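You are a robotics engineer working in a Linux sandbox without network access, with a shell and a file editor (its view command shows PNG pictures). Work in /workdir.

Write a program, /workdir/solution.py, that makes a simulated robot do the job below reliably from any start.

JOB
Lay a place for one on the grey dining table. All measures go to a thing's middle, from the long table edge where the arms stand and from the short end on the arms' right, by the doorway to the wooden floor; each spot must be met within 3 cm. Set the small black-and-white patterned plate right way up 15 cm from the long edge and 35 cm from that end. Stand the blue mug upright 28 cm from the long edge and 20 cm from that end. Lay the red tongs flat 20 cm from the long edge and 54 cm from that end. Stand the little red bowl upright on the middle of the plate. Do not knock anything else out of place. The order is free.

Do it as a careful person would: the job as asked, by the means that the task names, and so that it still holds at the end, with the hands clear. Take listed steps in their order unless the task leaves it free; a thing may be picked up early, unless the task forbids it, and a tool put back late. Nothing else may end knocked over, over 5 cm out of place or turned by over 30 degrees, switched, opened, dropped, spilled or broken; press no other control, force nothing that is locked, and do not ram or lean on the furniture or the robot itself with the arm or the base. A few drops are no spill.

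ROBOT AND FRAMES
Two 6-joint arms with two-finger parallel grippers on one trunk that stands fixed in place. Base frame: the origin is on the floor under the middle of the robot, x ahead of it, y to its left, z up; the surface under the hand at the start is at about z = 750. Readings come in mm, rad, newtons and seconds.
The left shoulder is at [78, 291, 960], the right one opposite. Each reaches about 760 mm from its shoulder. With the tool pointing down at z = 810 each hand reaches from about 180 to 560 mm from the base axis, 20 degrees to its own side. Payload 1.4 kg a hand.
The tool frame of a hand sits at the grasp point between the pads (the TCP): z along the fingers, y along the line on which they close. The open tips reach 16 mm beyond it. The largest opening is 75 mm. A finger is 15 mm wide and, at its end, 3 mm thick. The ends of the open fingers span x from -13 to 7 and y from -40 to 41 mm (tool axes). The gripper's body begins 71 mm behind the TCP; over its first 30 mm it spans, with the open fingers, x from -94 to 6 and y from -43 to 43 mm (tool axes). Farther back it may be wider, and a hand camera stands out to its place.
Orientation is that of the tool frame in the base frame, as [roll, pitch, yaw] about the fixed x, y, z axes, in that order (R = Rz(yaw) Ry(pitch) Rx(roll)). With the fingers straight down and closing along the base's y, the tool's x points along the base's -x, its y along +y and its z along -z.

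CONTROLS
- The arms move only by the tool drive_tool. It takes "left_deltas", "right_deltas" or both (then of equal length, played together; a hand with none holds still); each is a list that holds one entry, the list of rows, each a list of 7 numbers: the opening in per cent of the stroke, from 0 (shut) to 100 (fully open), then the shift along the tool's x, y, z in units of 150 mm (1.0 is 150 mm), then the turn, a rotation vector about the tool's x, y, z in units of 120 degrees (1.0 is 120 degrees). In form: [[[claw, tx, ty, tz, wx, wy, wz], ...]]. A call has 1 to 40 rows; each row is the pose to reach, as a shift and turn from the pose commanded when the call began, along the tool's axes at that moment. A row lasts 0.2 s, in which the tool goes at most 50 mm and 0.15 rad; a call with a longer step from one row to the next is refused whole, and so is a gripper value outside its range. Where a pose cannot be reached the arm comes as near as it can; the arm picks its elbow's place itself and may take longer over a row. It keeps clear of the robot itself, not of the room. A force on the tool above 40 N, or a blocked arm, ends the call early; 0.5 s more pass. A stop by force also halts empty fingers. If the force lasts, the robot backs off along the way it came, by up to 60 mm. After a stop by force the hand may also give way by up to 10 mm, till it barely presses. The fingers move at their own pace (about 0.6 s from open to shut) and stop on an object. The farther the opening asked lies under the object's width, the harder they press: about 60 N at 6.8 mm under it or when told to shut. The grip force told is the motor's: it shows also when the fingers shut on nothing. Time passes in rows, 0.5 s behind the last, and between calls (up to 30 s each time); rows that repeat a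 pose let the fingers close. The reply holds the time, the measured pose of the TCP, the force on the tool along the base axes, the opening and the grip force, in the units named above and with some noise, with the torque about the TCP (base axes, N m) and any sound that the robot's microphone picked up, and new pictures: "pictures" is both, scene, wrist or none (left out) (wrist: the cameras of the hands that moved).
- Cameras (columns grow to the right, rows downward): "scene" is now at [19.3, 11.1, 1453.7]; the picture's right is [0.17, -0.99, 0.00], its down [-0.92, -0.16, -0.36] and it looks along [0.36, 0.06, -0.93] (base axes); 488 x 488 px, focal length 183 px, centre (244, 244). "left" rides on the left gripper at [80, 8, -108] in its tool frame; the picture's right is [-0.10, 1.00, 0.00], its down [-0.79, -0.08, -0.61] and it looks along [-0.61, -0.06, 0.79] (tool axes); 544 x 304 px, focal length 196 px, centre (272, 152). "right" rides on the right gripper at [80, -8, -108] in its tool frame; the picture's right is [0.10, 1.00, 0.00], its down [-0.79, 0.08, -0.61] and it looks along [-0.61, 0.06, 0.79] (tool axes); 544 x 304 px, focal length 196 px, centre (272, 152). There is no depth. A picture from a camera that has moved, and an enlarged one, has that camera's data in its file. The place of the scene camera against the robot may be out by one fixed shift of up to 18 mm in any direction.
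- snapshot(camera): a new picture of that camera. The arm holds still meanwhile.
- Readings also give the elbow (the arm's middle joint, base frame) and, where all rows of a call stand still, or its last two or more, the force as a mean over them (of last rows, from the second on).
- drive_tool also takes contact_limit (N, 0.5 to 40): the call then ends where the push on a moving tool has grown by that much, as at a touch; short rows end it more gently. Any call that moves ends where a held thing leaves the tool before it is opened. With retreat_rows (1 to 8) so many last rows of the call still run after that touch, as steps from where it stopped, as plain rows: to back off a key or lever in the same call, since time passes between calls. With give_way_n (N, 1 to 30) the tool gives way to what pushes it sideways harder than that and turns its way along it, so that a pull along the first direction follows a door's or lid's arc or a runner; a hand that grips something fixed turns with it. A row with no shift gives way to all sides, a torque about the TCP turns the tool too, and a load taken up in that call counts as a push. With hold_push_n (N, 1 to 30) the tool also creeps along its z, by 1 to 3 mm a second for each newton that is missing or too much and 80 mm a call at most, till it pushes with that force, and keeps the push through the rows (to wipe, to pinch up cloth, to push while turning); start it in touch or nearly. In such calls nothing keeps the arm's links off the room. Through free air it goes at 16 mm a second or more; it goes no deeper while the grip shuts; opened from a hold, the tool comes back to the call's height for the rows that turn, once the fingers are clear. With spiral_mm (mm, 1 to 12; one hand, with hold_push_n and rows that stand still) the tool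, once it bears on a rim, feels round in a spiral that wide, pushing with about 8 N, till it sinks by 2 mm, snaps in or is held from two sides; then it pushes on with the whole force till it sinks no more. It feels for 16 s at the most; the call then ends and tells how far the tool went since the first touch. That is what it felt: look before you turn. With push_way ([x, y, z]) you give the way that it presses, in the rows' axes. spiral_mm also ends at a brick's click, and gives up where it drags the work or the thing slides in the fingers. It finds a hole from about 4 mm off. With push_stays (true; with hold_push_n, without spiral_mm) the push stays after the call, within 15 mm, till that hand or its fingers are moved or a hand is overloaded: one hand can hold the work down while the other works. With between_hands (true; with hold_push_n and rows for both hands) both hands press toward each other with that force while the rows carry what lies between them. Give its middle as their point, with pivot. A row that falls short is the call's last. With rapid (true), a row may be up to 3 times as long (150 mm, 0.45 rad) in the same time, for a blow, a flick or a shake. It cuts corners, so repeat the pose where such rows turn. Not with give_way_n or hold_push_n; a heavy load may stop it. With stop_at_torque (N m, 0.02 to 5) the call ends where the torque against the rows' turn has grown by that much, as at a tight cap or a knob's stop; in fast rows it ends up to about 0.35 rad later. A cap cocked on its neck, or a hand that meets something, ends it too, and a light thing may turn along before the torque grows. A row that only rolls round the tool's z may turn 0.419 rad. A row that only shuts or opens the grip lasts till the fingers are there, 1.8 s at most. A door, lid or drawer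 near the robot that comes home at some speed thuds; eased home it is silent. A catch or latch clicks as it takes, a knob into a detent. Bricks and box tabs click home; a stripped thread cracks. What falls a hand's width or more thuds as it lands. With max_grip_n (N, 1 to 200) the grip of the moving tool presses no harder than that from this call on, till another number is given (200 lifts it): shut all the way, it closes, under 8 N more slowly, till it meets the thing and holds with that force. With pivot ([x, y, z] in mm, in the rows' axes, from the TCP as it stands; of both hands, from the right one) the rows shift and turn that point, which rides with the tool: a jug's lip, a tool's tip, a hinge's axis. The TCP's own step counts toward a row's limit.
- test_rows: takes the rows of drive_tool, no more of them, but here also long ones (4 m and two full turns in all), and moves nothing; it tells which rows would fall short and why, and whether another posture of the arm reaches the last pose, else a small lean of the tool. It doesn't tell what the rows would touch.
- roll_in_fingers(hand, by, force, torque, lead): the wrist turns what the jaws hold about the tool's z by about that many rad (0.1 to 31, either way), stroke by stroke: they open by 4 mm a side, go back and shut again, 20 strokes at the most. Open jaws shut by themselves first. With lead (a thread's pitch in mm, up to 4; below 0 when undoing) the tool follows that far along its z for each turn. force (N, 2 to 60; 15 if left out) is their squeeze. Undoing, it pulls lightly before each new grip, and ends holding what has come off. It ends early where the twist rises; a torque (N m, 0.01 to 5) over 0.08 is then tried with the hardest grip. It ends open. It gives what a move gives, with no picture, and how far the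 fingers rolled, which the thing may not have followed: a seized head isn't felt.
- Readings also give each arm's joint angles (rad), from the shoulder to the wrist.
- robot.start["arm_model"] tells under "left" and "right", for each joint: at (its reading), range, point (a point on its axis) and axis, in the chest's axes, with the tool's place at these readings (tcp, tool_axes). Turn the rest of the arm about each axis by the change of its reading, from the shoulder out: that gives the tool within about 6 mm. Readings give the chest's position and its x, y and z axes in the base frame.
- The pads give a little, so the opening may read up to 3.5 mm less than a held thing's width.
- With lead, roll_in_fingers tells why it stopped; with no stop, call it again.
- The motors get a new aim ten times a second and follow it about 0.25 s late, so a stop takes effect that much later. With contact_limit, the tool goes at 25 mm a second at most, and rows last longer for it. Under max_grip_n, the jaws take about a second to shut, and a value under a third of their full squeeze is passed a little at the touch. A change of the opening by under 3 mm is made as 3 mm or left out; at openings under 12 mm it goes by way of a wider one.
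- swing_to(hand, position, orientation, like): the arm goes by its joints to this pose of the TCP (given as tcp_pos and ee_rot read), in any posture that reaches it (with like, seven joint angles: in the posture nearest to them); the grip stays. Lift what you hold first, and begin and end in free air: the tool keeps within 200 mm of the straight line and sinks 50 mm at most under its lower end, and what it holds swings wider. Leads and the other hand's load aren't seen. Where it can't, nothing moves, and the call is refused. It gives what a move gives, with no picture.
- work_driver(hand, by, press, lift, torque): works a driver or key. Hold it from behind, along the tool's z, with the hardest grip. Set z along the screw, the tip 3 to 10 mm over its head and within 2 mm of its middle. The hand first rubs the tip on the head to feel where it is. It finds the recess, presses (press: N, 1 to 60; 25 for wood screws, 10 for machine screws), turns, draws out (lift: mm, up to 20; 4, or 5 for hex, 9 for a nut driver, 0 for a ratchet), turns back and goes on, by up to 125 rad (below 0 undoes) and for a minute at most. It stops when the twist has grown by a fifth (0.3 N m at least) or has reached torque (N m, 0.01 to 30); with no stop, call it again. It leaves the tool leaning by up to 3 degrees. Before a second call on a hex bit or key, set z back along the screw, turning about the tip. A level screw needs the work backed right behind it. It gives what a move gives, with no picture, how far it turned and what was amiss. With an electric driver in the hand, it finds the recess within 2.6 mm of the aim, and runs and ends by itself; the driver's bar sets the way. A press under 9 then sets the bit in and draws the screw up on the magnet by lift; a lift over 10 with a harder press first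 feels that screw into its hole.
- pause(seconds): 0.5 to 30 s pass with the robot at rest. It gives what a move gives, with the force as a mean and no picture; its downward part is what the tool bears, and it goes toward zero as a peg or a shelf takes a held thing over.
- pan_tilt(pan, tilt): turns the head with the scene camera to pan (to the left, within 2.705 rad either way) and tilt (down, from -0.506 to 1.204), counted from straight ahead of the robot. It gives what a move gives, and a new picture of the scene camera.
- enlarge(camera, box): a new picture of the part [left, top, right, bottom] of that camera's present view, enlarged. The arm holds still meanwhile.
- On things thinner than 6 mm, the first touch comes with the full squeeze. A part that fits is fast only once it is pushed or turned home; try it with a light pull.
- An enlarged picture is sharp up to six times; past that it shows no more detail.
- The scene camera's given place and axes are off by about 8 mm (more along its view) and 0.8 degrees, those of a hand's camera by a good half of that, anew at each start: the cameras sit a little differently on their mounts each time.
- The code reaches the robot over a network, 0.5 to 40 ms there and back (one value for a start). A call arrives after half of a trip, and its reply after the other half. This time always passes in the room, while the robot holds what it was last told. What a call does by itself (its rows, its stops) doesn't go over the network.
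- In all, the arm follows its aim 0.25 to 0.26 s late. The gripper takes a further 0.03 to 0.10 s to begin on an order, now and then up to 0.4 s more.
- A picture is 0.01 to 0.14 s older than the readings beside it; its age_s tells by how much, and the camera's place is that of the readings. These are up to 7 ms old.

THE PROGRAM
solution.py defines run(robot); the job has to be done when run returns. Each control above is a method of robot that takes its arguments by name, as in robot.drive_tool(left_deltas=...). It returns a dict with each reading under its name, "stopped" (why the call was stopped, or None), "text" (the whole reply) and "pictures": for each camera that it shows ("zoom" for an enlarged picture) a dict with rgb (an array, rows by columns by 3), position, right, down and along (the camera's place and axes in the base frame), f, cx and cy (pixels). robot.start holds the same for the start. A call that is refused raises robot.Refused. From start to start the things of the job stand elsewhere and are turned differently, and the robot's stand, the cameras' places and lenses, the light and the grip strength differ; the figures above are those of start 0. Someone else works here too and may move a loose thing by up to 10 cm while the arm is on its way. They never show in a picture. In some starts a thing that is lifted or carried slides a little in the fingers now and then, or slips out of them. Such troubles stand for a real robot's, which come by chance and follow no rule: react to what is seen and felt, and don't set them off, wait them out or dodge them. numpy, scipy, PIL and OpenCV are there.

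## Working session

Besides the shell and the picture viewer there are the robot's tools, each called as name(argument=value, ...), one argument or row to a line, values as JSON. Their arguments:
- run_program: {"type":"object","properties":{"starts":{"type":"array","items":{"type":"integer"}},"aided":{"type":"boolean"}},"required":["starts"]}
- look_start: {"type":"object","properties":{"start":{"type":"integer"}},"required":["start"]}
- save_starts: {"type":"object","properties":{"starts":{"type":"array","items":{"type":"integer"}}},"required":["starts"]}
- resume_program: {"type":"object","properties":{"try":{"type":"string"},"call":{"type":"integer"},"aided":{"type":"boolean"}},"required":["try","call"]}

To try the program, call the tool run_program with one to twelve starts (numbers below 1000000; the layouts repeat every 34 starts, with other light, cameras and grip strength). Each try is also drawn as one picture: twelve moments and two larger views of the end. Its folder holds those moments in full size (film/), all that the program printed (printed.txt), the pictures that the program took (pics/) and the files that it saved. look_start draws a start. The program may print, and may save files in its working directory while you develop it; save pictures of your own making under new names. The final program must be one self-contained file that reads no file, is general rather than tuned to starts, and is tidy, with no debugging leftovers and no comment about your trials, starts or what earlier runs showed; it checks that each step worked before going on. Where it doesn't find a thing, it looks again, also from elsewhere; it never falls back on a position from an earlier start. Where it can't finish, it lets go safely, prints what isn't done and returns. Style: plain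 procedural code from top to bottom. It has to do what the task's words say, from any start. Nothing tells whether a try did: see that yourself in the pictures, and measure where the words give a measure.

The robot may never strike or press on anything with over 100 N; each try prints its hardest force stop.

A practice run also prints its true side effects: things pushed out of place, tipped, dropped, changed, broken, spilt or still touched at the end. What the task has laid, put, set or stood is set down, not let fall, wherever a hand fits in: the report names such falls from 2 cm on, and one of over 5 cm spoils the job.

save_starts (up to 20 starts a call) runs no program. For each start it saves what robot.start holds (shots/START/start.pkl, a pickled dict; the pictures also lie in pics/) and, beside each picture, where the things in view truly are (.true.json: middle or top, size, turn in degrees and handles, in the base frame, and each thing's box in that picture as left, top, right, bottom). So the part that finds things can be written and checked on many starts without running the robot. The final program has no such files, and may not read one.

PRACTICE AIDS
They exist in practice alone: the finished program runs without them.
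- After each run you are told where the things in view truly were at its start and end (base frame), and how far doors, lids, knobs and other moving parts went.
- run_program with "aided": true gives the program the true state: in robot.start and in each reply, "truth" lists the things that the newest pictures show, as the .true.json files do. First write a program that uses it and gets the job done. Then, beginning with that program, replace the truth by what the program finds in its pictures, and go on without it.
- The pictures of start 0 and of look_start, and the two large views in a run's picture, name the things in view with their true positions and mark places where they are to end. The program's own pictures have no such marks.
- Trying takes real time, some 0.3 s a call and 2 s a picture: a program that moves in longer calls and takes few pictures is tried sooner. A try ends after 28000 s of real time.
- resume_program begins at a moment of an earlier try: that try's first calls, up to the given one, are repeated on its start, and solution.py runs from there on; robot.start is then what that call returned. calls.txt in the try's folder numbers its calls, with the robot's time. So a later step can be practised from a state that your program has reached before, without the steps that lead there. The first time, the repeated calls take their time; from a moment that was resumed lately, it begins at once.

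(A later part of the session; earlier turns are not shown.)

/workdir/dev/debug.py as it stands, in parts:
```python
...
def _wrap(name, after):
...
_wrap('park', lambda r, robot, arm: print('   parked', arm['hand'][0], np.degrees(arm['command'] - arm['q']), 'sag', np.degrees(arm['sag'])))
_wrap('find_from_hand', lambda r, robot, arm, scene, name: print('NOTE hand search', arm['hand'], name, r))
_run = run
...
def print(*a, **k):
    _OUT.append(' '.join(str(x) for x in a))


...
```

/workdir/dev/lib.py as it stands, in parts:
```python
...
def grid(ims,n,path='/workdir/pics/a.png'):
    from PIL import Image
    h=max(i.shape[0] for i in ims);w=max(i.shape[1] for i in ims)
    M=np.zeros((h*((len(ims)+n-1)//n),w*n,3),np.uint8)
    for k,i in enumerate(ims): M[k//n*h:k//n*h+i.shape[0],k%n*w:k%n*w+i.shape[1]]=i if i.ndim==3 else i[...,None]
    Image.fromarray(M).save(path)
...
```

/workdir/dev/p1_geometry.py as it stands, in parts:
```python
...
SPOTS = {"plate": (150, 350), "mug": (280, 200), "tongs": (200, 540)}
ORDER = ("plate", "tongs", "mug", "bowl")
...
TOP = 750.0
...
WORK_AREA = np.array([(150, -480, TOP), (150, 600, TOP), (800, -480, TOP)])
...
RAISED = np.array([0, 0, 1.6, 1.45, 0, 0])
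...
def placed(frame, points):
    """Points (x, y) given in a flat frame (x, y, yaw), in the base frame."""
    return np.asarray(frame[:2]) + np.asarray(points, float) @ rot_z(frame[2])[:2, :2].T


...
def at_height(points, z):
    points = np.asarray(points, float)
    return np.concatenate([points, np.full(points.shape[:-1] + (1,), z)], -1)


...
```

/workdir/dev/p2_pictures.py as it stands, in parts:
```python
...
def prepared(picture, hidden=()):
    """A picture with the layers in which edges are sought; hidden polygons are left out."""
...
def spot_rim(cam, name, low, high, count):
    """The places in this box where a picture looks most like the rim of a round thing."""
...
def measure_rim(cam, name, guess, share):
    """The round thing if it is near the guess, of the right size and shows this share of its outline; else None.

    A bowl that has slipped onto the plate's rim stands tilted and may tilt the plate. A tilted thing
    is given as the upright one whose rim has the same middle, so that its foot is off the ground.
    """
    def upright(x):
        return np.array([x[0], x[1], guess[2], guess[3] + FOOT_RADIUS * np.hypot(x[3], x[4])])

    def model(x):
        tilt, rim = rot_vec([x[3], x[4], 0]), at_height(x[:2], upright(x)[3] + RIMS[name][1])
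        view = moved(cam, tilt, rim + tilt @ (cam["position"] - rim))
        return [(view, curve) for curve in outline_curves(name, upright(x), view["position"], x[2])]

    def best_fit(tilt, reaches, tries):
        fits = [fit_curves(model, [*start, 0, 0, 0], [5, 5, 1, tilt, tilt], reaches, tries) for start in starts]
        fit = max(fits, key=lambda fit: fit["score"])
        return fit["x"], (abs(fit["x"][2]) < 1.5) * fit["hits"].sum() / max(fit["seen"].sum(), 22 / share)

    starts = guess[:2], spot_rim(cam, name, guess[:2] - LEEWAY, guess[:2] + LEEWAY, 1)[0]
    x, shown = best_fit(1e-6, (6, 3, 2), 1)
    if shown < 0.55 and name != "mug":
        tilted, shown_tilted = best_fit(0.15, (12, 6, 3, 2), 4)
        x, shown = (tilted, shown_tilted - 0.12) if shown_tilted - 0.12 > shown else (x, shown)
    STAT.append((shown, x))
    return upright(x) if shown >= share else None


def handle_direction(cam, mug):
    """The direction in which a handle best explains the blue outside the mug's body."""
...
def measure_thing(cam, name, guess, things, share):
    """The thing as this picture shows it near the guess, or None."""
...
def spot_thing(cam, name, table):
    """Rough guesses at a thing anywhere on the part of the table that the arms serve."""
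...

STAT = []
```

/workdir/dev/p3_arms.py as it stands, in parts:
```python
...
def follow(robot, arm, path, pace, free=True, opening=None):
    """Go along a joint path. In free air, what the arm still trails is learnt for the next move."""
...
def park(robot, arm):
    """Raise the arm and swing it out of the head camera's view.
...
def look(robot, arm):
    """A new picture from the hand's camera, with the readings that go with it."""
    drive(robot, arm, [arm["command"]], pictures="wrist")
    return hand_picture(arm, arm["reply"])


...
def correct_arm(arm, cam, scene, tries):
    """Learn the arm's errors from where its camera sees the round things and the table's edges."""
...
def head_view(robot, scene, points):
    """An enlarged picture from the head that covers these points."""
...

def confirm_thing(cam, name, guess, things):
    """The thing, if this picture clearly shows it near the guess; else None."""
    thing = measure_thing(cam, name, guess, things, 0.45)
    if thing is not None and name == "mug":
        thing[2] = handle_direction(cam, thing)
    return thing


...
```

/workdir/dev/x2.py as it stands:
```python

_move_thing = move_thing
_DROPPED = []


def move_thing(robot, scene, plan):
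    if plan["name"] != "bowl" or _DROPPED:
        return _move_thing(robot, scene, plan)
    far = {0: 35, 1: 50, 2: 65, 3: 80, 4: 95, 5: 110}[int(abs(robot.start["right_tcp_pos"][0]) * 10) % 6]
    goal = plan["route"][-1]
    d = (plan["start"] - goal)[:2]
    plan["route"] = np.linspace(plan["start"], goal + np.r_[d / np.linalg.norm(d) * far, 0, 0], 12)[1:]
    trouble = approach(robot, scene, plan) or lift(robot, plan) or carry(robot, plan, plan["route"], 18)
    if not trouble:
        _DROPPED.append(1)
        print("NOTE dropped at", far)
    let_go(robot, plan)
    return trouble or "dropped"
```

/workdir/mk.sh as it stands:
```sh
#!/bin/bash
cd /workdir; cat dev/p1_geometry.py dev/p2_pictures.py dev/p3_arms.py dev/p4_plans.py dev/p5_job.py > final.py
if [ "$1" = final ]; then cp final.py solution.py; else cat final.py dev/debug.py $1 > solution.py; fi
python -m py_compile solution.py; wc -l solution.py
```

```bash
cd /workdir; sed -n 74,222p runs/015_start24/trace.txt | grep -v "^  look\|^  errors\|parked" | cut -c1-190; cat runs/015_start24/printed.txt | tail -3
```

```text
PLAN mug right lean 15 from [ 429.6 -244.1    0.   750. ] to [ 491.2 -194.1    0.   750. ] n=4
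   drive r t=86.7 n=12 tcp=[ 414.1 -206.3  966.9] lag=[-0.1  0.4 -0.1 -0.8  0.3 -0.3] F=[-4.1 -0.8 -1.9] gap=40.0 gf=0.0  
   drive r t=87.4 n=1 tcp=[ 414.6 -206.3  966.9] lag=[-0.1  0.4 -0.1 -0.7  0.3 -0.1] F=[-3.8 -1.  -1.5] gap=40.0 gf=0.2 {'pictures': 'wrist'} 
   drive r t=89.6 n=7 tcp=[ 412.1 -210.5  896.6] lag=[ 0.1  0.5  0.4 -0.3  0.6  0.3] F=[ 0.  -0.2  2.9] gap=40.0 gf=0.1  
   drive r t=90.3 n=1 tcp=[ 412.1 -210.5  896.6] lag=[ 0.1  0.5  0.4 -0.3  0.6  0.3] F=[ 0.5 -1.4  1.3] gap=40.0 gf=0.0 {'pictures': 'wrist'} 
  sight mug [0.1 0.2 0.  0. ] 63 90
   drive r t=92.1 n=6 tcp=[ 411.6 -211.3  870.4] lag=[ 0.2  0.8  0.2 -0.3  0.4  0.3] F=[ 0.  -0.4  1.6] gap=40.0 gf=0.1  
   drive r t=92.9 n=1 tcp=[ 411.6 -211.3  870.4] lag=[ 0.2  0.8  0.2 -0.3  0.4  0.3] F=[ 0.4 -1.2  1.9] gap=40.0 gf=0.0 {'pictures': 'wrist'} 
  sight mug [0.3 0.1 0.  0. ] 57 88
   drive r t=94.9 n=7 tcp=[ 411.9 -209.1  837.7] lag=[ 0.1  0.9 -0.1 -0.  -0.4  0.2] F=[ 0.2 -1.2  1.7] gap=40.0 gf=0.1  
   drive r t=95.6 n=1 tcp=[ 411.9 -209.1  837.7] lag=[ 0.1  0.9 -0.1 -0.  -0.4  0.2] F=[-0.2 -0.7  2.8] gap=40.0 gf=0.1 {'pictures': 'wrist'} 
  sight mug [0.5 0.1 0.  0. ] 57 83
   drive r t=97.4 n=4 tcp=[ 410.3 -208.9  834.4] lag=[ 0.1  0.3 -0.1 -0.1  0.   0.2] F=[-2.5  0.   1.1] gap=6.5 gf=58.0  
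   drive r t=99.2 n=6 tcp=[ 412.1 -211.4  856.4] lag=[-0.1 -1.  -1.1 -0.2  0.7 -0.2] F=[-2.6 -0.1 -4.2] gap=5.2 gf=58.1  
   drive r t=101.3 n=8 tcp=[ 475.1 -164.1  859.8] lag=[ 0.5  0.3 -0.5 -0.9  0.4  0.3] F=[-5.5 -2.7 -1. ] gap=4.9 gf=58.4  
   drive r t=102.6 n=4 tcp=[ 474.1 -161.3  858.9] lag=[ 0.3  0.5  0.7 -2.  -1.1  0.3] F=[ 1.  -0.7  4.1] gap=4.9 gf=57.7  
   drive r t=104.5 n=7 tcp=[ 475.3 -159.2  857.4] lag=[-0.1  2.4  1.6 -3.6 -1.   0.1] F=[ 2.2  2.4 10.4] gap=4.9 gf=58.5  
   drive r t=106.7 n=8 tcp=[ 475.7 -160.   857.8] lag=[-0.3  3.1  1.4 -2.5 -0.  -0.5] F=[-2.4 -0.2 10.9] gap=4.9 gf=57.5  
   drive r t=108.2 n=4 tcp=[ 473.9 -162.   842.3] lag=[-0.2  1.3  0.8 -1.4 -0.1 -0.5] F=[0.  0.4 3.5] gap=40.0 gf=0.1  
   drive r t=110.5 n=9 tcp=[ 474.5 -164.2  899.6] lag=[-0.1 -1.1 -0.3  0.1  0.  -0.3] F=[ 0.8  0.8 -2.1] gap=40.0 gf=0.0  
   drive r t=112.2 n=6 tcp=[ 474.1 -163.   969.5] lag=[ 0.2 -1.2 -0.1 -0.1  0.   0.1] F=[ 1.2 -0.3 -2.2] gap=40.0 gf=0.0  
   drive r t=115.5 n=14 tcp=[ 285.  -401.7 1035.8] lag=[-0.2  0.1 -0.4  0.1 -0.4 -0.2] F=[-1.9  1.1 -2.5] gap=74.9 gf=0.1  
mug: set down
survey {'plate': array([148.9, 348.6, -17.8]), 'tongs': array([196.9, 540. ,   1.2]), 'mug': array([263.9, 189.5,  -4. ]), 'bowl': array([447.1, 373.4,   0. ])}
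PLAN mug right lean 15 from [ 475.2 -204.    -0.1  750. ] to [ 491.2 -194.1    0.   750. ] n=2
   drive r t=120.4 n=14 tcp=[ 456.1 -171.3  967.7] lag=[ 0.   0.3  0.2 -0.8  0.2 -0.5] F=[-7.7 -3.1 -2.8] gap=40.0 gf=0.0  
   drive r t=121.2 n=1 tcp=[ 456.1 -171.3  967.7] lag=[ 0.   0.3  0.2 -0.8  0.2 -0.5] F=[-4.  -1.7 -2.6] gap=40.0 gf=0.1 {'pictures': 'wrist'} 
   drive r t=123.3 n=7 tcp=[ 450.9 -176.   897.8] lag=[-0.2  0.8  0.3 -0.2 -0.1 -0.2] F=[-0.3  0.5  1.5] gap=40.0 gf=0.0  
   drive r t=124.1 n=1 tcp=[ 450.4 -176.2  897.2] lag=[-0.2  0.8  0.2 -0.2 -0.1 -0.2] F=[-1.  -0.1  1.1] gap=40.0 gf=0.0 {'pictures': 'wrist'} 
  sight mug [0.1 0.1 0.  0. ] 65 91
   drive r t=125.9 n=6 tcp=[ 450.3 -174.9  867.3] lag=[-0.   0.4  0.5 -0.6 -0.2  0.5] F=[0.3 0.4 1.9] gap=40.0 gf=0.0  
   drive r t=126.6 n=1 tcp=[ 450.3 -174.9  867.3] lag=[-0.   0.4  0.5 -0.6 -0.2  0.5] F=[-0.7  1.3  2.3] gap=40.0 gf=0.1 {'pictures': 'wrist'} 
  sight mug [0.3 0.3 0.  0. ] 56 88
   drive r t=128.4 n=6 tcp=[ 452.3 -172.3  839.9] lag=[ 0.2  0.4  0.9 -1.   0.5  0.1] F=[0.  0.9 2.8] gap=40.0 gf=0.1  
   drive r t=129.1 n=1 tcp=[ 452.3 -172.3  839.9] lag=[ 0.2  0.4  0.9 -1.   0.5  0.1] F=[ 0.3 -0.3  2.3] gap=40.0 gf=0.0 {'pictures': 'wrist'} 
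  sight mug [0.6 0.5 0.  0. ] 54 84
   drive r t=131.0 n=4 tcp=[ 452.3 -174.7  837.5] lag=[ 0.2  0.3  0.7 -0.6  0.3  0.1] F=[ 0.4 -0.2  1.3] gap=6.2 gf=58.4  
   drive r t=132.7 n=6 tcp=[ 448.7 -174.   851.5] lag=[ 0.  -1.7 -1.1 -0.3  0.2 -0.7] F=[ 0.8 -0.3 -6.4] gap=6.0 gf=58.1  
   drive r t=134.0 n=4 tcp=[ 451.6 -175.1  855.6] lag=[-0.1 -1.7 -1.2 -0.4  0.1 -0.4] F=[-0.9 -0.2 -5.5] gap=6.0 gf=58.3  
   drive r t=135.5 n=5 tcp=[ 465.7 -166.1  858.1] lag=[ 0.2 -0.3 -1.  -0.7  0.3 -0.4] F=[-5.1 -2.2 -4.1] gap=6.0 gf=58.4  
   drive r t=137.5 n=7 tcp=[ 466.8 -166.1  840.3] lag=[ 0.2 -0.  -0.4 -0.7  0.9 -0.3] F=[-0.4 -0.1 -0.2] gap=6.0 gf=57.8  
   drive r t=138.8 n=4 tcp=[ 464.6 -165.2  838.1] lag=[ 0.   1.   0.5 -0.9 -0.4 -0. ] F=[ 0.3 -0.2  4.2] gap=6.0 gf=57.8  
   drive r t=140.7 n=4 tcp=[ 465.9 -165.7  837.7] lag=[ 0.1  1.   0.4 -0.5 -0.4 -0. ] F=[0.9 0.  2. ] gap=40.0 gf=0.0  
   drive r t=143.0 n=9 tcp=[ 466.3 -165.2  894.8] lag=[ 0.2 -0.9 -0.5  0.4 -0.2  0.1] F=[ 1.6  0.3 -2.1] gap=40.0 gf=0.1  
   drive r t=144.8 n=6 tcp=[ 466.6 -166.7  967.8] lag=[ 0.2 -0.5 -0.4  0.2  0.1  0.4] F=[-1.3 -0.9 -1.9] gap=40.0 gf=0.0  
   drive r t=148.3 n=15 tcp=[ 286.  -403.4 1034.2] lag=[-0.3  0.2 -0.3  0.2 -0.4  0.1] F=[-1.5  1.4 -1.9] gap=74.9 gf=0.0  
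mug: set down
survey {'plate': array([148.9, 348.6, -17.8]), 'tongs': array([197.9, 541. ,   1.2]), 'mug': array([279.5, 197.2,  -4. ]), 'bowl': array([447. , 373.3,   0. ])}
PLAN bowl right lean 52 from [666.7 -20.3   0.  750. ] to [368.7 -45.9   0.  754. ] n=16
   drive r t=154.9 n=22 tcp=[638.3  14.2 932.8] lag=[-0.2  1.1  1.1 -0.6 -0.5 -0.3] F=[4.  2.3 2.8] gap=40.0 gf=0.0  
   drive r t=155.7 n=1 tcp=[637.2  13.6 929.1] lag=[-0.2  1.1  0.6 -0.6 -0.5 -0.3] F=[2.4 1.1 3.1] gap=40.0 gf=0.0 {'pictures': 'wrist'} 
   drive r t=157.8 n=7 tcp=[631.1   1.  832. ] lag=[-0.3  0.6 -0.  -0.   0.1  0.2] F=[-4.8 -2.5 -0.3] gap=40.0 gf=0.1  
   drive r t=158.5 n=1 tcp=[631.1   1.  832. ] lag=[-0.3  0.6 -0.  -0.   0.1  0.2] F=[-4.8 -2.7  0.4] gap=40.0 gf=0.0 {'pictures': 'wrist'} 
  sight bowl [0.5 0.3 0.  0. ] 58 81
   drive r t=160.4 n=6 tcp=[636.4   8.5 850.3] lag=[-0.   0.2  0.1 -0.2 -0.4  0.1] F=[-6.2 -2.4 -0.9] gap=40.0 gf=0.0  
   drive r t=162.1 n=6 tcp=[636.1   7.4 824.6] lag=[ 0.   0.8  0.4 -0.7  0.4  0.1] F=[ 0.6 -0.4  1.4] gap=40.0 gf=0.1  
   drive r t=162.8 n=1 tcp=[636.1   7.4 824.6] lag=[ 0.   0.8  0.4 -0.7  0.4  0.1] F=[0.  0.4 2.3] gap=40.0 gf=0.0 {'pictures': 'wrist'} 
  sight bowl [-0.   0.1  0.   0. ] 44 79
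   drive r t=164.2 n=4 tcp=[637.6   8.3 824.2] lag=[ 0.2  0.9  0.  -0.3  0.3  0.1] F=[-2.  -2.3  1.4] gap=40.0 gf=0.0  
   drive r t=165.6 n=4 tcp=[633.4   7.9 818.5] lag=[ 0.1  0.8  0.2  0.2 -0.2  0.1] F=[-0.4 -0.7  0.8] gap=40.0 gf=0.1  
   drive r t=166.9 n=4 tcp=[635.2   8.5 820.5] lag=[-0.1  0.5 -0.3 -0.5 -0.3 -0.3] F=[-5.5 -2.4  0.7] gap=40.0 gf=0.1  
   drive r t=168.8 n=7 tcp=[635.6   6.4 787.9] lag=[-0.1  0.5  0.5 -0.9  0.2 -0.2] F=[-4.5 -2.3  1.3] gap=40.0 gf=0.1  
   drive r t=169.5 n=1 tcp=[635.6   6.4 787.9] lag=[-0.1  0.5  0.5 -0.9  0.2 -0.2] F=[-4.6 -2.9  2.3] gap=40.0 gf=0.0 {'pictures': 'wrist'} 
  sight bowl [-2.6 -0.7  0.   0. ] 7 29
   drive r t=171.2 n=4 tcp=[637.1   7.2 789.6] lag=[-0.1  0.6  0.4 -0.6  0.2 -0.1] F=[-0.2 -0.3  1.2] gap=7.3 gf=57.9  
   drive r t=173.3 n=8 tcp=[634.7   7.  814.3] lag=[-0.  -2.  -1.5 -1.  -0.3  0. ] F=[ 1.8  0.8 -4.3] gap=7.3 gf=58.0  
   drive r t=174.6 n=4 tcp=[636.2   9.2 825.8] lag=[ 0.1 -1.7 -1.3 -1.1  0.3 -0.2] F=[ 3.3  2.3 -3.2] gap=7.3 gf=57.8  
   drive r t=175.9 n=4 tcp=[635.5   7.4 823.8] lag=[-0.  -0.3 -0.8 -1.8 -0.3 -0.5] F=[-1.   1.  -1.6] gap=7.3 gf=58.0  
   drive r t=178.3 n=16 tcp=[541.9   2.8 837.5] lag=[  9.1 -18.8  33.8 -16.2   7.4   6. ] F=[-0.4  0.3 -0.7] gap=0.0 gf=44.3  STOP stopped in row 7 (right hand): the held thing left the tool
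     text: right joints allow a turn about the tool's z of: [2.269, -1.745] / stopped in row 7 (right hand): the held thing left the tool; the commanded pose is now the measured one
   drive r t=180.0 n=4 tcp=[541.9   2.8 837.5] lag=[0. 0. 0. 0. 0. 0.] F=[-0.9 -0.4  0.1] gap=40.0 gf=0.1  
   drive r t=182.3 n=9 tcp=[542.    1.9 894.2] lag=[ 0.1 -0.9 -0.5  0.5  0.1  0. ] F=[ 0.6  0.3 -2.8] gap=40.0 gf=0.1  
   drive r t=184.1 n=6 tcp=[542.3   3.  964.6] lag=[ 0.2 -1.  -0.3  0.3  0.4  0.1] F=[ 1.4  0.7 -2.1] gap=40.0 gf=0.1  
   drive r t=188.6 n=20 tcp=[ 284.5 -402.5 1033.1] lag=[-0.2  0.2 -0.6  0.4  0.4  0.1] F=[-0.2 -0.2  0.4] gap=74.9 gf=0.1  
bowl: stopped in row 7 (right hand): the held thing left the tool; the commanded pose is now the measured one
survey {'plate': array([148.9, 348.6, -17.8]), 'tongs': array([197.9, 541. ,   1.2]), 'mug': array([279.6, 197.1,  -4. ]), 'bowl': array([376.8, 375.5,   0. ])}
PLAN bowl left lean 45 from [596.5 -18.3   0.  750. ] to [368.7 -45.8   0.  754. ] n=12
   drive l t=195.5 n=23 tcp=[563.9 -49.3 915.8] lag=[-0.   0.5  0.4 -0.7  0.2  0.2] F=[-5.4  4.7 -1.5] gap=40.0 gf=0.1  
   drive l t=196.2 n=1 tcp=[563.9 -49.3 915.8] lag=[-0.   0.5  0.4 -0.7  0.2  0.2] F=[-6.4  4.6 -1.9] gap=40.0 gf=0.1 {'pictures': 'wrist'} 
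   drive l t=198.5 n=7 tcp=[563.9 -42.9 848.8] lag=[ 0.3  0.5  1.3 -1.4  0.3  0. ] F=[-0.9  0.   0.9] gap=40.0 gf=0.1  
   drive l t=199.2 n=1 tcp=[563.9 -42.9 848.8] lag=[ 0.3  0.5  1.3 -1.4  0.3  0. ] F=[-1.4  0.2  1.1] gap=40.0 gf=0.1 {'pictures': 'wrist'} 
  sight bowl None 0 67
   drive l t=200.7 n=4 tcp=[564.3 -43.2 844.7] lag=[ 0.3  0.4  0.7 -0.3  0.3  0. ] F=[-3.8  1.5  1.7] gap=40.0 gf=0.1  
   drive l t=203.0 n=9 tcp=[565.3 -42.5 898.7] lag=[ 0.1 -1.2  0.2 -0.1  0.3  0. ] F=[-0.6 -0.4 -2.2] gap=40.0 gf=0.1  
   drive l t=204.9 n=7 tcp=[565.8 -44.3 974.8] lag=[ 0.1  0.8 -0.4  0.4  0.3 -0. ] F=[-7.2  5.1 -1.6] gap=40.0 gf=0.0  
   drive l t=210.1 n=23 tcp=[ 245.3  450.6 1031.8] lag=[ 0.3 -0.2  0.1  0.1 -0.   0. ] F=[-0.2  0.  -1.6] gap=74.9 gf=0.0  
bowl: it is no longer there
survey {'plate': array([148.9, 348.6, -17.8]), 'tongs': array([196.9, 540. ,   1.2]), 'mug': array([279.6, 197.2,  -4. ]), 'bowl': array([323.9, 391.8,   0. ])}
PLAN bowl right lean 30 from [543.6  -2.2   0.  750. ] to [368.7 -45.8   0.  754. ] n=10
   drive r t=216.3 n=19 tcp=[561.8 -38.  927.9] lag=[-0.1  1.2  0.1 -0.5  0.1 -0.3] F=[2.9 1.4 3.1] gap=40.0 gf=0.1  
   drive r t=217.0 n=1 tcp=[561.3 -38.3 925.5] lag=[-0.1  0.9  0.2 -0.7  0.1 -0.3] F=[0.2 0.3 2. ] gap=40.0 gf=0.0 {'pictures': 'wrist'} 
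   drive r t=219.2 n=7 tcp=[557.3 -44.1 844.9] lag=[-0.2  1.   0.2 -0.3 -0.3 -0.1] F=[-1.  -1.1  1.1] gap=40.0 gf=0.0  
   drive r t=219.9 n=1 tcp=[557.3 -44.1 844.9] lag=[-0.2  1.   0.2 -0.3 -0.3 -0.1] F=[-2.  -0.6  0.9] gap=40.0 gf=0.1 {'pictures': 'wrist'} 
  sight bowl [-0.2 -0.1  0.   0. ] 62 94
   drive r t=221.4 n=4 tcp=[558.8 -41.5 850.2] lag=[ 0.1 -0.2  0.2 -0.3  0.4  0.2] F=[-5.1 -2.  -1.5] gap=40.0 gf=0.1  
   drive r t=223.1 n=6 tcp=[557.7 -40.6 823. ] lag=[-0.   0.8  0.3 -0.4 -0.1  0.2] F=[-0.8 -0.3  1.6] gap=40.0 gf=0.0  
   drive r t=223.8 n=1 tcp=[557.7 -40.6 823. ] lag=[-0.   0.8  0.3 -0.4 -0.1  0.2] F=[-0.2  0.1  1.1] gap=40.0 gf=0.1 {'pictures': 'wrist'} 
  sight bowl [-0.7 -0.3  0.   0. ] 60 89
   drive r t=225.8 n=7 tcp=[559.3 -42.4 792.9] lag=[ 0.1  0.9  0.4 -0.7 -0.2  0.2] F=[-0.5 -1.   1.6] gap=40.0 gf=0.1  
   drive r t=226.6 n=1 tcp=[559.3 -42.4 792.9] lag=[ 0.1  0.9  0.4 -0.7 -0.2  0.2] F=[0.  0.4 1.7] gap=40.0 gf=0.0 {'pictures': 'wrist'} 
  sight bowl [-0.5 -0.6  0.   0. ] 40 82
   drive r t=228.2 n=4 tcp=[559.1 -42.1 790.7] lag=[ 0.1  0.9  0.  -0.1  0.   0.2] F=[0.6 0.1 2.4] gap=6.2 gf=57.8  
   drive r t=230.3 n=8 tcp=[557.7 -42.9 814.2] lag=[ 0.2 -2.  -0.8 -0.4  0.1 -0.1] F=[-0.1  0.6 -5.1] gap=6.2 gf=57.8  
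   drive r t=231.8 n=5 tcp=[557.9 -41.5 822.9] lag=[ 0.  -2.1 -0.7 -0.7 -0.3  0.3] F=[ 1.   0.  -3.5] gap=5.7 gf=58.2  
   drive r t=234.4 n=10 tcp=[447.7 -69.9 825.1] lag=[ 0.2 -1.7  0.4 -1.8 -0.   0.4] F=[ 4.7  2.6 -3.1] gap=5.5 gf=57.8  
NOTE dropped at 65
   drive r t=235.7 n=4 tcp=[444.3 -72.1 822.5] lag=[ 0.2 -1.9  0.4 -2.7 -0.   0.7] F=[ 0.8  0.8 -0.4] gap=40.3 gf=0.0  STOP the arm fell short
     text: right hand out of reach, approached as far as the arm can: row 1 (row 1: the arm can't take that pose from this posture; short by 0.0 mm and 0.052 rad) / right joints allow a turn
   drive r t=238.0 n=9 tcp=[452.9 -64.7 895.8] lag=[-0.2 -1.7  4.2 -2.7  0.   0. ] F=[ 0.2 -0.6 -3.2] gap=40.3 gf=0.0  
plate: set down | tongs: set down | mug: set down | mug: set down | bowl: stopped in row 7 (right hand): the held thing left the tool; the commanded pose is now the measured one | bowl: it is no longer there | NOTE dropped at 65 | bowl: dropped | NOTE hand search left bowl None | NOTE hand search right bowl None | Not done: bowl or its spot was not found
```

```bash
cd /workdir; cat > dev/t1.py <<'E'
exec(open('/workdir/dev/lib.py').read())
def prep(c):
    p=prepared(c); p['clear']=c['clear']; return p
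np.set_printoptions(precision=2)
TRUE={51:((319,-43),(428,-29)),57:((371,-43),(459,-43)),59:((318,-97),(417,-120)),24:((368,-42),(412,-34)),7:((326,-33),(422,-48))}
ims=[]
for s,i in ((51,69),(57,90),(59,58),(24,97),(7,58)):
    L=pickle.load(open(f'/workdir/runs/015_start{s}/log.pkl','rb')); sv=[l for l in L[:i] if l['tag']=='survey'][-1]
    c=prep(L[i]['cam']); t0=time.time(); pl=measure_thing(c,'plate',sv['things']['plate'],{},0.45); print(s,'plate',pl,'true diff',np.diff(TRUE[s],axis=0)[0])
    im=c['rgb'].copy()
    for g in spot_rim(c,'bowl',pl[:2]-120,pl[:2]+120,4):
        b=measure_thing(c,'bowl',np.r_[g,0,TOP],{'plate':pl},0.45); print('   ',g-pl[:2],b,STAT[-1],None if b is None else (b-pl)[:2],round(time.time()-t0,1))
    ims.append(im); ims.append(np.uint8(np.clip(c['red']*200,0,255)))
grid([ims[6],ims[7]],2)
E
python dev/t1.py
```

```text
51 plate [301.29 -48.08  -0.63 750.  ] true diff [109  14]
    [85.3 95.3] None (np.float64(0.11702127659574468), array([387.42,  44.91,   0.19,   0.  ,   0.  ])) None 0.1
    [ 31.3 115.3] None (np.float64(0.02127659574468085), array([332.05,  69.35,   0.08,  -0.  ,  -0.  ])) None 0.2
    [ 81.3 -64.7] None (np.float64(0.11702127659574468), array([ 384.64, -113.15,    0.02,    0.  ,    0.  ])) None 0.3
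    [13.3 29.3] None (np.float64(0.05319148936170213), array([311.19, -19.22,  -0.18,  -0.  ,  -0.  ])) None 0.4
57 plate [377.02 -46.73   0.   757.92] true diff [88  0]
    [99.3 -0.7] [468.4  -46.65   0.   757.53] (np.float64(0.6459574468085106), array([468.4 , -46.65,  -0.  ,  -0.02,  -0.18])) [91.38  0.08] 0.1
    [ 27.3 115.3] None (np.float64(0.02127659574468085), array([404.88,  68.61,   0.01,   0.  ,   0.  ])) None 0.2
    [119.3  99.3] None (np.float64(0.05434782608695652), array([508.1 ,  56.55,   0.19,   0.  ,   0.  ])) None 0.3
    [67.3 83.3] None (np.float64(0.11702127659574468), array([446.01,  33.56,   0.13,   0.  ,   0.  ])) None 0.4
59 plate [319.21 -96.26  -0.52 750.  ] true diff [ 99 -23]
    [117.3 -28.7] [ 423.97 -121.74    0.    762.08] (np.float64(0.5927659574468085), array([ 423.97, -121.74,    0.25,   -0.09,   -0.27])) [104.75 -25.49] 0.1
    [101.3  61.3] None (np.float64(0.06382978723404255), array([422.42, -39.83,   0.17,   0.  ,   0.  ])) None 0.2
    [ 51.3 -92.7] None (np.float64(0.14893617021276595), array([ 373.3 , -186.27,    0.12,   -0.  ,    0.  ])) None 0.3
    [ 5.3 -0.7] None (np.float64(0.0), array([324.51, -96.96,   0.  ,   0.  ,   0.  ])) None 0.4
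24 plate [368.48 -45.54  -0.31 750.  ] true diff [44  8]
    [43.3  7.3] [408.85 -37.68   0.   760.79] (np.float64(0.5927659574468085), array([408.85, -37.68,   0.43,  -0.04,   0.16])) [40.37  7.86] 0.1
    [ 41.3 115.3] None (np.float64(0.05319148936170213), array([400.83,  74.75,   0.17,   0.  ,   0.  ])) None 0.2
    [119.3 107.3] None (np.float64(0.06896551724137931), array([503.  ,  65.69,   0.19,  -0.  ,   0.  ])) None 0.3
    [-4.7 81.3] None (np.float64(0.05319148936170213), array([364.61,  32.77,   0.11,   0.  ,   0.  ])) None 0.4
7 plate [317.41 -28.36  -0.   750.  ] true diff [ 96 -15]
    [115.3 -16.7] [418.52 -43.83   0.   763.29] (np.float64(0.805531914893617), array([418.52, -43.83,  -0.17,  -0.03,  -0.32])) [101.1  -15.48] 0.1
    [ -4.7 115.3] None (np.float64(0.0851063829787234), array([318.16,  89.4 ,   0.27,   0.  ,   0.  ])) None 0.2
    [ 35.3 111.3] None (np.float64(0.05319148936170213), array([354.83,  85.85,   0.12,   0.  ,   0.  ])) None 0.3
    [81.3 67.3] None (np.float64(0.09574468085106383), array([398.94,  38.52,   0.02,   0.  ,  -0.  ])) None 0.4
```

View /workdir/pics/a.png

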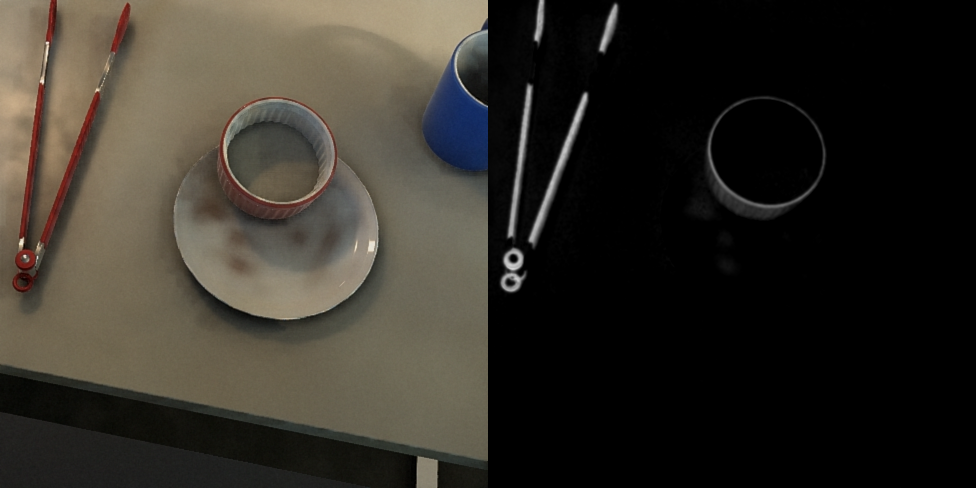

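```bash
cd /workdir; python - <<'E'
p='dev/p2_pictures.py'; s=open(p).read()
s=s.replace("    STAT.append((shown, x))\n","").replace("STAT = []\n","").replace("STAT = []","")
s=s.rstrip("\n")+"\n\n\n"; open(p,'w').write(s)
p='dev/p3_arms.py'; s=open(p).read()
i=s.index("def confirm_thing"); 
new='''def around(point):
    return at_height(point[:2] + [(-170, -170), (170, 170), (-170, 170)], TOP + 25)


def missing(scene):
    return [name for name in ORDER if name not in scene["things"]]


def confirm_thing(cam, scene, name, guess):
    """Enter the thing in the scene if this picture clearly shows it near the guess."""
    thing = measure_thing(cam, name, guess, scene["things"], 0.45)
    if thing is not None:
        if name == "mug":
            thing[2] = handle_direction(cam, thing)
        scene["things"][name] = thing


def seek_from_head(robot, scene, name, guesses):
    for guess in guesses:
        if name in missing(scene):
            confirm_thing(head_view(robot, scene, around(guess)), scene, name, guess)


def seek_from_hand(robot, arm, scene):
    """Swing a raised hand over the table and search its camera's pictures for what is missing."""
    for heading in (0.5, -0.2, -0.9) if arm["hand"] == "left" else (-0.2, 0.4, 0.9):
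        if missing(scene):
            follow(robot, arm, [RAISED + [heading, 0, 0, 0, 0, 0]], 42)
            view = correct_arm(arm, look(robot, arm), scene, 10)
            for name in missing(scene):
                for guess in spot_thing(view, name, scene["table"]):
                    if name in missing(scene):
                        confirm_thing(view, scene, name, guess)
    park(robot, arm)


def survey_things(robot, arms, scene):
    """Find each thing anew, with both arms parked.

    It is sought where it should be, then all over the work area, then closely round the plate's spot,
    and last with the hands' cameras.
    """
    expected, scene["things"] = scene["things"], {}
    for name in ORDER:
        seek_from_head(robot, scene, name, [expected[name]] if name in expected else [])
    for area in (WORK_AREA, around(placed(scene["table"], SPOTS["plate"]))):
        if missing(scene):
            view = head_view(robot, scene, area)
            for name in missing(scene):
                seek_from_head(robot, scene, name, spot_thing(view, name, scene["table"]))
    for arm in arms.values():
        if missing(scene):
            seek_from_hand(robot, arm, scene)


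'''
s=s[:i]+new; open(p,'w').write(s)
p='dev/debug.py'; s=open(p).read()
s=s.replace("""_wrap('find_from_hand', lambda r, robot, arm, scene, name: print('NOTE hand search', arm['hand'], name, r))""","""_wrap('seek_from_hand', lambda r, robot, arm, scene: print('NOTE hand search', arm['hand'], 'missing', missing(scene)))""")
open(p,'w').write(s)
E
tail -c 200 dev/p2_pictures.py | cat -A | tail -5; ./mk.sh dev/x2.py
```

```text
  if name == "tongs":$
        return [spot_tongs(cam, low, high, np.radians(np.arange(-180, 180, 4)), 2.5)[0]]$
    return [np.array([*point, 0, TOP]) for point in spot_rim(cam, name, low, high, 4)]$
$
$
1264 solution.py
```

run_program(
  starts=[51,57,59,24,7,48],
)

```text
start 51: the program ran to its end; ended at 192 s after 132 calls; force stops 0; side effects: none; picture: runs/016_start51/film.png
truly, at the start (base frame, mm): side plate middle [430.0, 100.0, 758.0], turned 0.0 degrees; dining table middle [638.0, 290.0, 375.0], turned 0.0 degrees; mug middle [374.0, -237.0, 797.0], turned 0.0 degrees; tongs middle [466.0, 363.0, 765.0], turned 0.0 degrees; ramekin middle [612.0, 8.0, 773.0], turned -161.0 degrees
truly, at the end (base frame, mm): side plate middle [319.0, -41.0, 758.0], turned -39.0 degrees; dining table middle [638.0, 290.0, 375.0], turned 0.0 degrees; mug middle [454.0, -190.0, 797.0], turned -2.0 degrees; tongs middle [374.0, 156.0, 765.0], turned 1.0 degrees; ramekin middle [319.0, -41.0, 778.0], turned -147.0 degrees
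plate: set down | tongs: set down | mug: set down | NOTE dropped at 110 | bowl: dropped | bowl: set down | Done. Millimetres off: plate 1, tongs 1, mug 3, bowl 1

start 57: the program ran to its end; ended at 189 s after 132 calls; force stops 0; side effects: none; picture: runs/016_start57/film.png
truly, at the start (base frame, mm): side plate middle [480.0, 100.0, 758.0], turned 0.0 degrees; dining table middle [688.0, 290.0, 375.0], turned 0.0 degrees; mug middle [312.0, -298.0, 797.0], turned 0.0 degrees; tongs middle [422.0, 348.0, 765.0], turned 0.0 degrees; ramekin middle [651.0, -36.0, 773.0], turned -30.0 degrees; rag ball middle [436.0, 829.0, 808.0]; rag ball middle [547.0, 823.0, 803.0]; scrap dish middle [540.0, 840.0, 775.0], turned 0.0 degrees
truly, at the end (base frame, mm): side plate middle [369.0, -43.0, 758.0], turned -31.0 degrees; dining table middle [688.0, 290.0, 375.0], turned 0.0 degrees; mug middle [505.0, -193.0, 797.0], turned -5.0 degrees; tongs middle [420.0, 159.0, 765.0], turned 2.0 degrees; ramekin middle [365.0, -45.0, 778.0], turned -43.0 degrees
plate: set down | tongs: set down | mug: set down | NOTE dropped at 65 | bowl: dropped | bowl: set down | Done. Millimetres off: plate 4, tongs 3, mug 5, bowl 3

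start 59: the program ran to its end; ended at 211 s after 150 calls; force stops 0; side effects: none; picture: runs/016_start59/film.png
truly, at the start (base frame, mm): side plate middle [430.0, 50.0, 758.0], turned 0.0 degrees; dining table middle [638.0, 240.0, 375.0], turned 0.0 degrees; mug middle [347.0, -398.0, 797.0], turned 0.0 degrees; tongs middle [365.0, 339.0, 765.0], turned 0.0 degrees; ramekin middle [622.0, -137.0, 773.0], turned -71.0 degrees; rag ball middle [386.0, 779.0, 808.0]; rag ball middle [497.0, 773.0, 803.0]
truly, at the end (base frame, mm): side plate middle [316.0, -97.0, 758.0], turned -21.0 degrees; dining table middle [638.0, 240.0, 375.0], turned 0.0 degrees; mug middle [457.0, -234.0, 797.0], turned 1.0 degrees; tongs middle [374.0, 106.0, 765.0], turned 0.0 degrees; ramekin middle [318.0, -97.0, 778.0], turned -28.0 degrees; rag ball middle [386.0, 779.0, 808.0]
plate: set down | tongs: it is no longer there | tongs: set down | mug: set down | NOTE dropped at 95 | bowl: dropped | bowl: set down | Done. Millimetres off: plate 7, tongs 1, mug 7, bowl 4

start 24: the program ran to its end; ended at 193 s after 131 calls; force stops 0; side effects: none; picture: runs/016_start24/film.png
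truly, at the start (base frame, mm): side plate middle [400.0, 74.0, 758.0], turned -179.0 degrees; dining table middle [688.0, 290.0, 375.0], turned 0.0 degrees; mug middle [446.0, -240.0, 797.0], turned 0.0 degrees; tongs middle [564.0, 292.0, 765.0], turned 0.0 degrees; ramekin middle [666.0, -18.0, 773.0], turned 17.0 degrees
truly, at the end (base frame, mm): side plate middle [368.0, -44.0, 758.0], turned 162.0 degrees; dining table middle [688.0, 290.0, 375.0], turned 0.0 degrees; mug middle [506.0, -192.0, 797.0], turned 0.0 degrees; tongs middle [420.0, 156.0, 765.0], turned 0.0 degrees; ramekin middle [362.0, -48.0, 778.0], turned 28.0 degrees
plate: set down | tongs: set down | mug: set down | NOTE dropped at 65 | bowl: dropped | bowl: set down | Done. Millimetres off: plate 4, tongs 3, mug 2, bowl 6

start 7: the program ran to its end; ended at 203 s after 142 calls; force stops 0; side effects: none; picture: runs/016_start7/film.png
truly, at the start (base frame, mm): side plate middle [343.0, 91.0, 758.0], turned 85.0 degrees; dining table middle [638.0, 290.0, 375.0], turned 0.0 degrees; mug middle [415.0, -359.0, 797.0], turned 0.0 degrees; tongs middle [430.0, 363.0, 765.0], turned 0.0 degrees; ramekin middle [607.0, -86.0, 773.0], turned -177.0 degrees
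truly, at the end (base frame, mm): side plate middle [320.0, -37.0, 758.0], turned 88.0 degrees; dining table middle [638.0, 290.0, 375.0], turned 0.0 degrees; mug middle [451.0, -188.0, 797.0], turned 17.0 degrees; tongs middle [379.0, 160.0, 765.0], turned 0.0 degrees; ramekin middle [318.0, -31.0, 778.0], turned -134.0 degrees
plate: set down | tongs: it is no longer there | tongs: set down | mug: set down | NOTE dropped at 80 | bowl: dropped | bowl: set down | Done. Millimetres off: plate 1, tongs 5, mug 8, bowl 5

start 48: the program ran to its end; ended at 216 s after 154 calls; force stops 0; side effects: none; picture: runs/016_start48/film.png
truly, at the start (base frame, mm): side plate middle [430.0, 100.0, 758.0], turned 0.0 degrees; dining table middle [638.0, 290.0, 375.0], turned 0.0 degrees; mug middle [340.0, -321.0, 797.0], turned 0.0 degrees; tongs middle [455.0, 367.0, 765.0], turned 0.0 degrees; ramekin middle [594.0, -75.0, 773.0], turned 99.0 degrees
truly, at the end (base frame, mm): side plate middle [319.0, -40.0, 758.0], turned -36.0 degrees; dining table middle [638.0, 290.0, 375.0], turned 0.0 degrees; mug middle [453.0, -191.0, 797.0], turned -2.0 degrees; tongs middle [372.0, 157.0, 765.0], turned -5.0 degrees; ramekin middle [316.0, -37.0, 778.0], turned 131.0 degrees
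plate: set down | tongs: set down | mug: it is no longer there | mug: set down | NOTE dropped at 35 | bowl: dropped | bowl: set down | Done. Millimetres off: plate 3, tongs 3, mug 6, bowl 4
```

View /workdir/runs/016_start57/film.png

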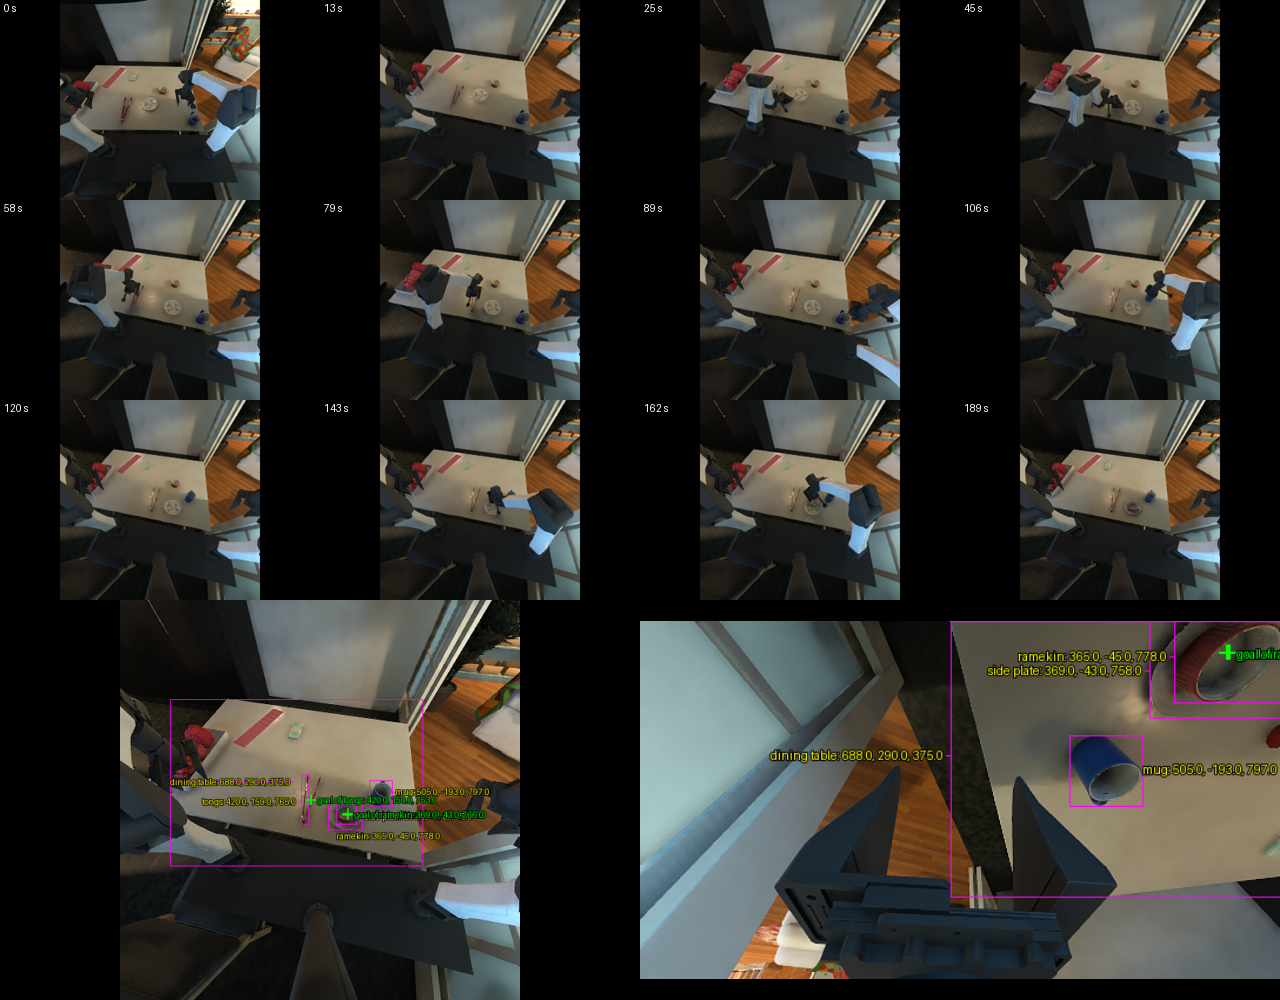

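```bash
cd /workdir; ./mk.sh; cat > dev/check.py <<'E'
"""paste-free check: reads nothing but what is piped in (run_program's text)"""
import sys,re,numpy as np
txt=sys.stdin.read()
for m in re.finditer(r"start (\d+):.*?at the end \(base frame, mm\): ([^\n]*)",txt,re.S):
    T={n.strip():np.array(eval(v)) for n,v in re.findall(r"([a-z ]+) middle (\[[^\]]*\])",m.group(2))}
    t=T['dining table'][:2]
    print(m.group(1),*[f"{np.linalg.norm(T[n][:2]-g):.0f}/z{T[n][2]:.0f}" for n,g in (('side plate',t-(317.5,330)),('mug',t-(187.5,480)),('tongs',t-(267.5,140)),('ramekin',T['side plate'][:2]))])
E
ls runs/016_start57; cat runs/016_start57/printed.txt | head
```

```text
1246 solution.py
calls.txt
film
film.png
log.pkl
pics
printed.txt
solution.py
trace.txt
plate: set down | tongs: set down | mug: set down | NOTE dropped at 65 | bowl: dropped | bowl: set down | Done. Millimetres off: plate 4, tongs 3, mug 5, bowl 3
```

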